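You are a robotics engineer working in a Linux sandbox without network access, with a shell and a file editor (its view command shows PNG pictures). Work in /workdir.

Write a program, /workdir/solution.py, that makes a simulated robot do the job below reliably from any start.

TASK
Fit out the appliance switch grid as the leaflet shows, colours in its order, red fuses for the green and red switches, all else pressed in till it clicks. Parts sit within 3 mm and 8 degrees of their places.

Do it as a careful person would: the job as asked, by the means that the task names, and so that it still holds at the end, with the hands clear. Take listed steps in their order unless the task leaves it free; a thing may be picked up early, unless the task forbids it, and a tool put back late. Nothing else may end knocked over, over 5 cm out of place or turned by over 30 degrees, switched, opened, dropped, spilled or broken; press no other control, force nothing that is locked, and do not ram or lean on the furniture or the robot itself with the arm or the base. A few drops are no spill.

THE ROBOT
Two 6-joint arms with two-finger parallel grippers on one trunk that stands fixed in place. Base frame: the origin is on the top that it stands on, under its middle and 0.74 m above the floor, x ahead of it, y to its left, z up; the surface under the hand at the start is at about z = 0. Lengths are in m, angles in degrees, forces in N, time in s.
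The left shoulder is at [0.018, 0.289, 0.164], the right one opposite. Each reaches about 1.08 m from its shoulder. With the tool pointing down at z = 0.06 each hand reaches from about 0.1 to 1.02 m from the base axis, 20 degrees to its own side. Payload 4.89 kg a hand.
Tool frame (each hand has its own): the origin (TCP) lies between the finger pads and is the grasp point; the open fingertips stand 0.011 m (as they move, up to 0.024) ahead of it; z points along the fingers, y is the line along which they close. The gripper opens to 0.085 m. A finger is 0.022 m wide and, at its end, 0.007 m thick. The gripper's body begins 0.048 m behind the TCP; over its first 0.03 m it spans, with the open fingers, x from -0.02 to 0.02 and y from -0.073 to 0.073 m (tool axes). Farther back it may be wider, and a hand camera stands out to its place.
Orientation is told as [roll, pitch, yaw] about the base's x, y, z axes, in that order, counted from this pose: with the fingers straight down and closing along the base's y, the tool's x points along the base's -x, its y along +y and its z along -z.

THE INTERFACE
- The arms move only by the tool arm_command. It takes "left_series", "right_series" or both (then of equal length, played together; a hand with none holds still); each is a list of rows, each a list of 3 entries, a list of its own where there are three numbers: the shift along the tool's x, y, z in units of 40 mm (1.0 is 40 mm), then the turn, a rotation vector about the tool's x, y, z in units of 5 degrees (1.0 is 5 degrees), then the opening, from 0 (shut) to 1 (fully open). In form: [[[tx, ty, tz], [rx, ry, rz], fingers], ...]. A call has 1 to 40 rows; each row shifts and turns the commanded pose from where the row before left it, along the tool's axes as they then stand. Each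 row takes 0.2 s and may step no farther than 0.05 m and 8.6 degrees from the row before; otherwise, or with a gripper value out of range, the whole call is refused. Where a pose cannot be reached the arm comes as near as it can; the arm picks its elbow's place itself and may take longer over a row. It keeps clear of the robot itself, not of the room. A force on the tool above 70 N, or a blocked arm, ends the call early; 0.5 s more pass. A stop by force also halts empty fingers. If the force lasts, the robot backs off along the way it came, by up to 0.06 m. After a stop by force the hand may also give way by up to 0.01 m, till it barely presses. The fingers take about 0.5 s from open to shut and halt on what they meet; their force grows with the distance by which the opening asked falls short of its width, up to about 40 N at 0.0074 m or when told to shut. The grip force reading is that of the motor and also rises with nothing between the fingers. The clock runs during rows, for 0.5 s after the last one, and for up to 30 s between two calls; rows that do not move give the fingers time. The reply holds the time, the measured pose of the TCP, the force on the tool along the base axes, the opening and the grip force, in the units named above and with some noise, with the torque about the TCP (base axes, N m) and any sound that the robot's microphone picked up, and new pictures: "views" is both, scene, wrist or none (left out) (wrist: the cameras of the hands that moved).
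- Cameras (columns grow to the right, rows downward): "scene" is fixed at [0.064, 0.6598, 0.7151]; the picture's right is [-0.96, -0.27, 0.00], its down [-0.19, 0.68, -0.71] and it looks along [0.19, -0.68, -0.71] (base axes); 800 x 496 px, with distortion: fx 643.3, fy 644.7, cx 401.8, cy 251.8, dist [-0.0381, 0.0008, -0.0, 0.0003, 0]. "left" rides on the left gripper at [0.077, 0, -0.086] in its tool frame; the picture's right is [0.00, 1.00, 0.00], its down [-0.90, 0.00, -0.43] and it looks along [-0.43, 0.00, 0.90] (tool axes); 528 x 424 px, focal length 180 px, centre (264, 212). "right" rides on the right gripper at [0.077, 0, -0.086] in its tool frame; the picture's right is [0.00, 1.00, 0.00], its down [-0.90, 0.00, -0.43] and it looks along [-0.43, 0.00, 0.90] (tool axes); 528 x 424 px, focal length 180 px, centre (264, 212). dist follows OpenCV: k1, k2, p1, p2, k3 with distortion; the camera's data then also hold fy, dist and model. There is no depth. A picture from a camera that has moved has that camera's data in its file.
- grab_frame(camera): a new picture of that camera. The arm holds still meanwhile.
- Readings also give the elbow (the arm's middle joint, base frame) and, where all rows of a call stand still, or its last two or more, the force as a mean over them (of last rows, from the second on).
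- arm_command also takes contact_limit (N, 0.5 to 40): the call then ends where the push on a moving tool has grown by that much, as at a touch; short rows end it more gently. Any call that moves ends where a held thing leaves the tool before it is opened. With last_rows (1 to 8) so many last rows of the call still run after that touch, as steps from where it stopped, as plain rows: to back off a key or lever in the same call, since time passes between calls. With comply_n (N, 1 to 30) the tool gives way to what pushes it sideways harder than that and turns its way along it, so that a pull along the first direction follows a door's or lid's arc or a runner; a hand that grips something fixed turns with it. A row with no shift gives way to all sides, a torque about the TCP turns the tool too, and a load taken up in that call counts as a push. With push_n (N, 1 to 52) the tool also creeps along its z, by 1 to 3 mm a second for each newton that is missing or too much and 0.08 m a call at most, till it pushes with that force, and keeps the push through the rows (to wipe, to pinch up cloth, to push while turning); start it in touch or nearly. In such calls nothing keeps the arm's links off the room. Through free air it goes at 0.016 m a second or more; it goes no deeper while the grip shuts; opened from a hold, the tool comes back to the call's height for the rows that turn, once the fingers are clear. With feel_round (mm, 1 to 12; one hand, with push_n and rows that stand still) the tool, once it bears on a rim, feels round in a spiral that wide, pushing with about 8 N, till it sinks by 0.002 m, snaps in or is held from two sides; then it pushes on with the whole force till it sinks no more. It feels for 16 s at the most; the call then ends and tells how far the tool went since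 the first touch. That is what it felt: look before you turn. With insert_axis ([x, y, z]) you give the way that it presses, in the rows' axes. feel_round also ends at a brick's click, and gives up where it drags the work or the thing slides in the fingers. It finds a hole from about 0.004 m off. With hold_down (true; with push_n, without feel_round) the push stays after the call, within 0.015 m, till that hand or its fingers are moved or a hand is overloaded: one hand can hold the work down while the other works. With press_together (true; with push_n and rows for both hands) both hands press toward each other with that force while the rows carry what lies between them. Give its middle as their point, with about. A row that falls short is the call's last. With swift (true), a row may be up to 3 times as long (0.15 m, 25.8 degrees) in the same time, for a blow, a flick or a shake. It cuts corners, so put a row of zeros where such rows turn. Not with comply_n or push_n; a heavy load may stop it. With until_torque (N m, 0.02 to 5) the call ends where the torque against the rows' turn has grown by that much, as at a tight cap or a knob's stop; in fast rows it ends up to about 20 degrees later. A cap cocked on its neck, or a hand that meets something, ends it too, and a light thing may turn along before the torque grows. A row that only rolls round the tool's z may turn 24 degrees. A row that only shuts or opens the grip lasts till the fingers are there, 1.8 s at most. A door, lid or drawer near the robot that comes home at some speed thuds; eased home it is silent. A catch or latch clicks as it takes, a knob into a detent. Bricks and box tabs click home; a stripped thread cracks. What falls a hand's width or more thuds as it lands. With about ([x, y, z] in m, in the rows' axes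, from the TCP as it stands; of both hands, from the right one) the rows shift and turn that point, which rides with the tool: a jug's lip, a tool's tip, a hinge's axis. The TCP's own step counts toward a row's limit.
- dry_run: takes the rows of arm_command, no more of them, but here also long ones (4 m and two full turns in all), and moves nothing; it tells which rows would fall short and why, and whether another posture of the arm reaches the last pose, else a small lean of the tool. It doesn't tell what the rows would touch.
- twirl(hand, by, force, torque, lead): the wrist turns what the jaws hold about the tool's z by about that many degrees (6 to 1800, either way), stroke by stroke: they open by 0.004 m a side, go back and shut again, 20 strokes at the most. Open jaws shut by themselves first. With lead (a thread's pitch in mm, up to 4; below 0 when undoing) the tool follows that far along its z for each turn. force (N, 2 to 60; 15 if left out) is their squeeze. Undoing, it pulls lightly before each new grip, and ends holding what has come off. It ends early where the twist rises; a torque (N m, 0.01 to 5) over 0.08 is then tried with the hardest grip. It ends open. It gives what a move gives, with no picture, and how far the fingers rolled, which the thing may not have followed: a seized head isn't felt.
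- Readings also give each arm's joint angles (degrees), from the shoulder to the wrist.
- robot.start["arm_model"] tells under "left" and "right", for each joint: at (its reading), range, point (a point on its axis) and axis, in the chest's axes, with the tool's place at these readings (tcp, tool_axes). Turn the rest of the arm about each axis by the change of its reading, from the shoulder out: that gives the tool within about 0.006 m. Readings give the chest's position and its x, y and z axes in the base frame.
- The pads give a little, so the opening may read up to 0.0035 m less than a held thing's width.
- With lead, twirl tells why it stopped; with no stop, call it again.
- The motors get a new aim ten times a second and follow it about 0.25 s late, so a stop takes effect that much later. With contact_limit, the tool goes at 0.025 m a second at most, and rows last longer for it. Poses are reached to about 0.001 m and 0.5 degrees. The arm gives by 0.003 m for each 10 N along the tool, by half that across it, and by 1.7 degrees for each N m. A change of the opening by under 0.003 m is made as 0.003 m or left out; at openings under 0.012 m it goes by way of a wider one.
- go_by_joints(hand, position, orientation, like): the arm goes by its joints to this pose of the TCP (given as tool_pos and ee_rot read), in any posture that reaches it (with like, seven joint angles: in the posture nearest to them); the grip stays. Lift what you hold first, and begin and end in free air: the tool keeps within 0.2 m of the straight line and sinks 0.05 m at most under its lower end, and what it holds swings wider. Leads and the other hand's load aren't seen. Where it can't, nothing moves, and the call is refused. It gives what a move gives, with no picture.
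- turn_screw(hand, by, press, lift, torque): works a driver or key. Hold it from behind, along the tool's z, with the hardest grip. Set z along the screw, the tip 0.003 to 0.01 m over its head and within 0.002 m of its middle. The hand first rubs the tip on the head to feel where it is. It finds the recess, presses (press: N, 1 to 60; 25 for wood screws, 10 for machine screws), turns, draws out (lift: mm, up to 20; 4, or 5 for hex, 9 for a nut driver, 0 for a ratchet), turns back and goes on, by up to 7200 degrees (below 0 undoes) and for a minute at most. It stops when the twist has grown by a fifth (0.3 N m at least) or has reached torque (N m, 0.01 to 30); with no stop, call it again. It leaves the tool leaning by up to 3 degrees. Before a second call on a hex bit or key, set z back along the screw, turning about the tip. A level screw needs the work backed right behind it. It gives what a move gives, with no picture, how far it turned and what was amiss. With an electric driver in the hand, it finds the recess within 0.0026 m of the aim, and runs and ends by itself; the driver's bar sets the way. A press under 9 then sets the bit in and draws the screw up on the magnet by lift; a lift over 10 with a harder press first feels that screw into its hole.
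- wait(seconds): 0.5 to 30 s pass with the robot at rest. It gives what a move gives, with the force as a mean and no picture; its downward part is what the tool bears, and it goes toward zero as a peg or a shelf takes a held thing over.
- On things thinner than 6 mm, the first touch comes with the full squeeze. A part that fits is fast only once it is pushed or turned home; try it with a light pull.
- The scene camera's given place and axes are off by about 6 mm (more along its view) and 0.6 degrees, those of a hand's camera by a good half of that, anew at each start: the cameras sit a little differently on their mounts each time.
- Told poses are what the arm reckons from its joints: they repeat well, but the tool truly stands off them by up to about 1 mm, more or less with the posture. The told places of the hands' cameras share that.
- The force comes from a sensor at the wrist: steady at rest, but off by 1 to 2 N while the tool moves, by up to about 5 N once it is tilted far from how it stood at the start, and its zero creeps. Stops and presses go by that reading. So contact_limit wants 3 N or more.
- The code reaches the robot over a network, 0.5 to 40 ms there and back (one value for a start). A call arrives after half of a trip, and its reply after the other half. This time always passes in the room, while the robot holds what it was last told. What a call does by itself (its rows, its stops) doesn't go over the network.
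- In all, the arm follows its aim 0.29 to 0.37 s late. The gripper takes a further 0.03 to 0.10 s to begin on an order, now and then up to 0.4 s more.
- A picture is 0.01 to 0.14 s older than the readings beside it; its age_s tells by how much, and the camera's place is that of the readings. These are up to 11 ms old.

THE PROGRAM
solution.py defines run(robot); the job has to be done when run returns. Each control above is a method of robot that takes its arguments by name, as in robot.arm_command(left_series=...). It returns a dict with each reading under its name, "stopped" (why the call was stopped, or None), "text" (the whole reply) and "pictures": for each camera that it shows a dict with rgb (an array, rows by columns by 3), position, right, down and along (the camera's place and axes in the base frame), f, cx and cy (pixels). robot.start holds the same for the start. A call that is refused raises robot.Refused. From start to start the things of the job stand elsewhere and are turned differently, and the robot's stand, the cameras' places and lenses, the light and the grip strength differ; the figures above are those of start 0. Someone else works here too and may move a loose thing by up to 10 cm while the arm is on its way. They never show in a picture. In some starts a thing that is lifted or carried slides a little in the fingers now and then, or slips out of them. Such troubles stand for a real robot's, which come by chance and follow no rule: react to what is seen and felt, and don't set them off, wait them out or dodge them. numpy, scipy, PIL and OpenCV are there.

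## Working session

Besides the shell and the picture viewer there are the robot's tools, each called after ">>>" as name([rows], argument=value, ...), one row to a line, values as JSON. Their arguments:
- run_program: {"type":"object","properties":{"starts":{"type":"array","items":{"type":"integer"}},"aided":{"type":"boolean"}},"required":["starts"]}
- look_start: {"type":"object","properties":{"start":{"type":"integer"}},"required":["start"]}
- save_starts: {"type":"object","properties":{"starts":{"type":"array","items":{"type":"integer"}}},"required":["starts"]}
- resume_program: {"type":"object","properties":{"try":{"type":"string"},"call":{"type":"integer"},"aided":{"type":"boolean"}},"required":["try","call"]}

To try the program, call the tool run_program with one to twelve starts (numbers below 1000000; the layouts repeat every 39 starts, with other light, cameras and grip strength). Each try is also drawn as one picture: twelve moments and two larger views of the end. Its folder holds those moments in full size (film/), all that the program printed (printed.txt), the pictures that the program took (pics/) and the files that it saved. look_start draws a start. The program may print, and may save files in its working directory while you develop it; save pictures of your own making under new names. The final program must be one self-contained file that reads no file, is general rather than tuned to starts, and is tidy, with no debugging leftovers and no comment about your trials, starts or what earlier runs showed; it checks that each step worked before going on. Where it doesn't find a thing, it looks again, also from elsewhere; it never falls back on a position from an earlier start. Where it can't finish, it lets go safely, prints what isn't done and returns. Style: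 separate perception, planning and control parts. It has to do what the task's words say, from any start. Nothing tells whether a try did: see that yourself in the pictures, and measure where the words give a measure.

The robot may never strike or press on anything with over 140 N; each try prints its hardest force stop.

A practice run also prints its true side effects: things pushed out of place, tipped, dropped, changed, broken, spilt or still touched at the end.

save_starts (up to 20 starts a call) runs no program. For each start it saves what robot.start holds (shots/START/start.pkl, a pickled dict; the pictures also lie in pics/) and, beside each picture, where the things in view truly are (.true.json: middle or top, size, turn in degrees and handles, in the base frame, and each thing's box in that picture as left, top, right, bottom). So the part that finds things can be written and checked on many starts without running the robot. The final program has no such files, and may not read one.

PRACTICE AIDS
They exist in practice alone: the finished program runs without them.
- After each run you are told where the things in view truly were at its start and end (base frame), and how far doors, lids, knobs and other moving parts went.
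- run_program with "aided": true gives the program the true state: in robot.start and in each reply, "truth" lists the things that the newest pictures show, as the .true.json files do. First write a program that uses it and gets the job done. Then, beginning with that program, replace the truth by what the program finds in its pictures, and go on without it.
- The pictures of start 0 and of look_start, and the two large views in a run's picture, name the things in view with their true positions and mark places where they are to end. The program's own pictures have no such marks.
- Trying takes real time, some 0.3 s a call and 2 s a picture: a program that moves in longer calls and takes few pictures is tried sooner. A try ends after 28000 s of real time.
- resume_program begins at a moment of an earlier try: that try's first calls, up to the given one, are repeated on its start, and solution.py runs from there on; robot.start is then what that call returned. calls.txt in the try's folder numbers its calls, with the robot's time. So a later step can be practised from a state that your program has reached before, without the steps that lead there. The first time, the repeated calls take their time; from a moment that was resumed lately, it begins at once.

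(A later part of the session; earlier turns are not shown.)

View /workdir/view/ends043.png

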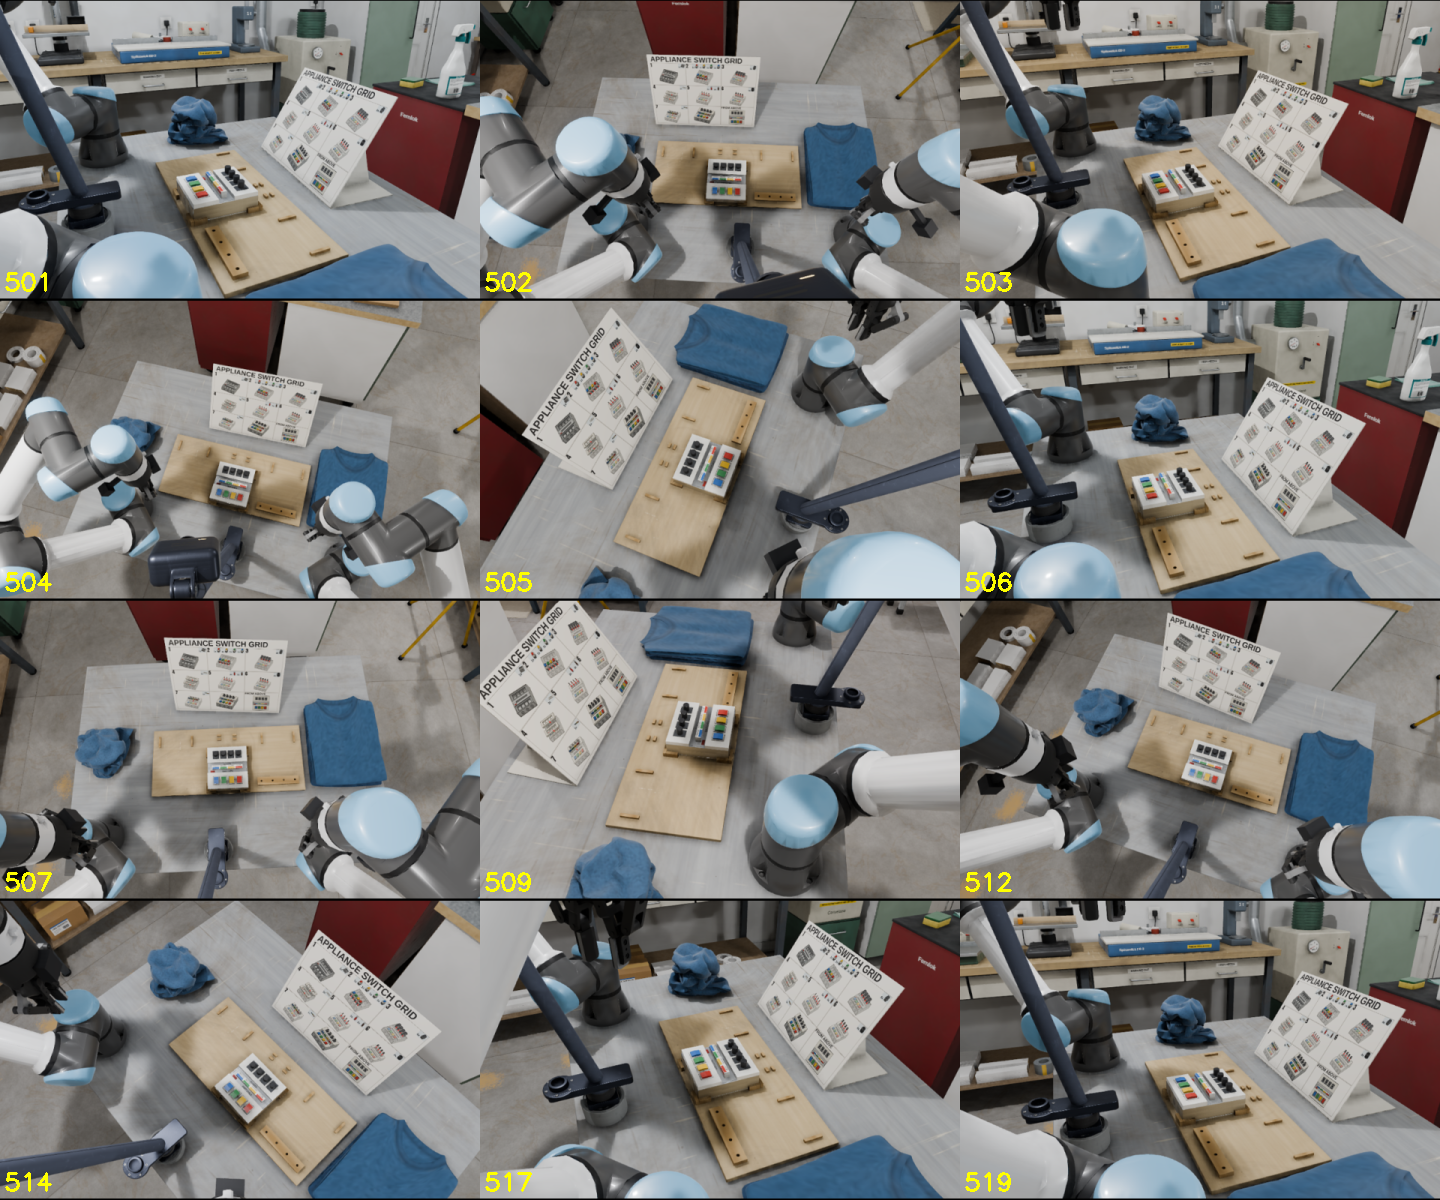

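View /workdir/runs/042_start502/film.png

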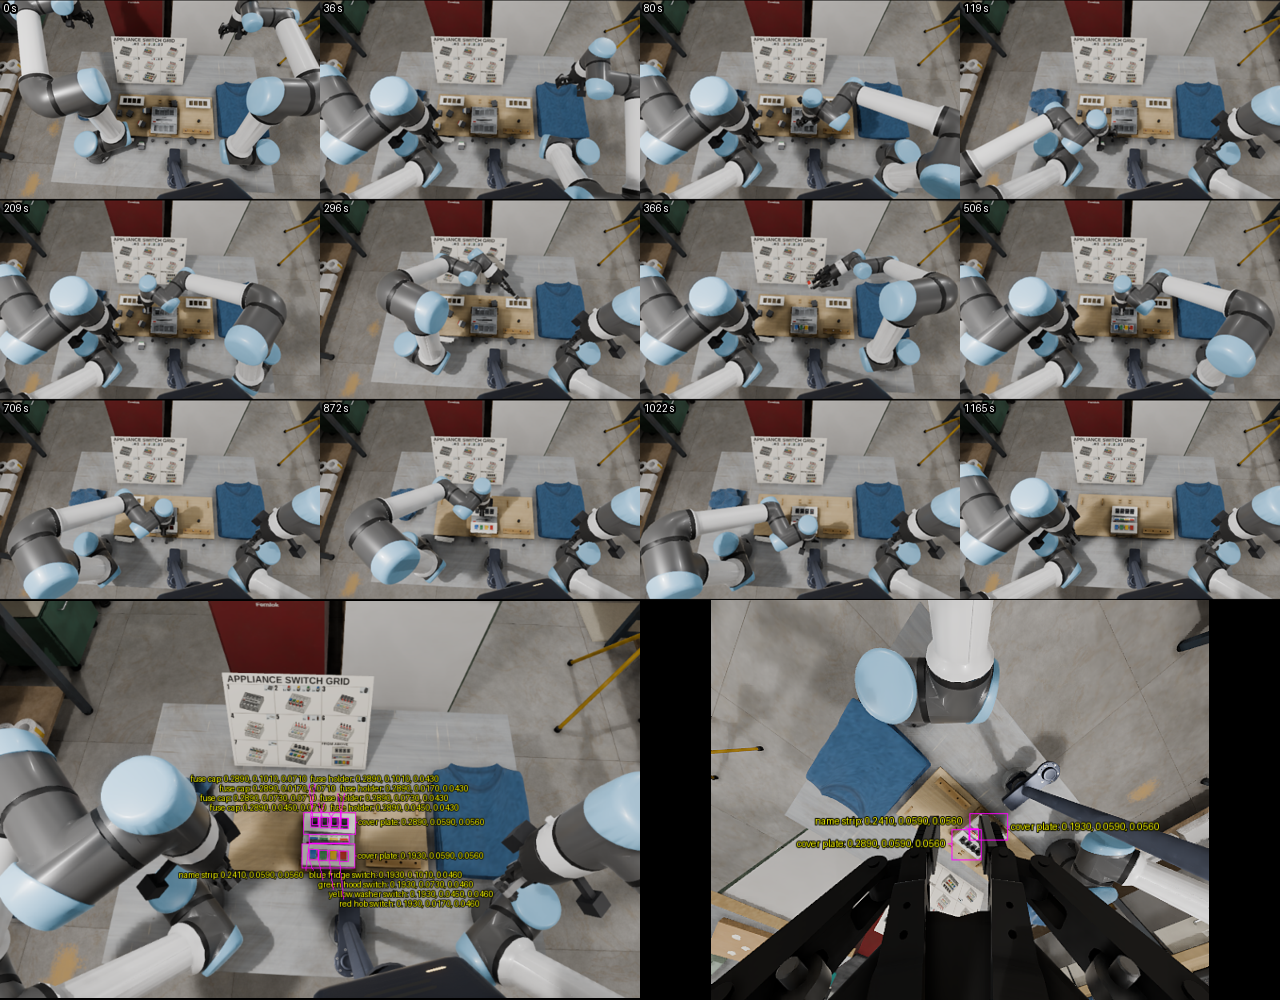

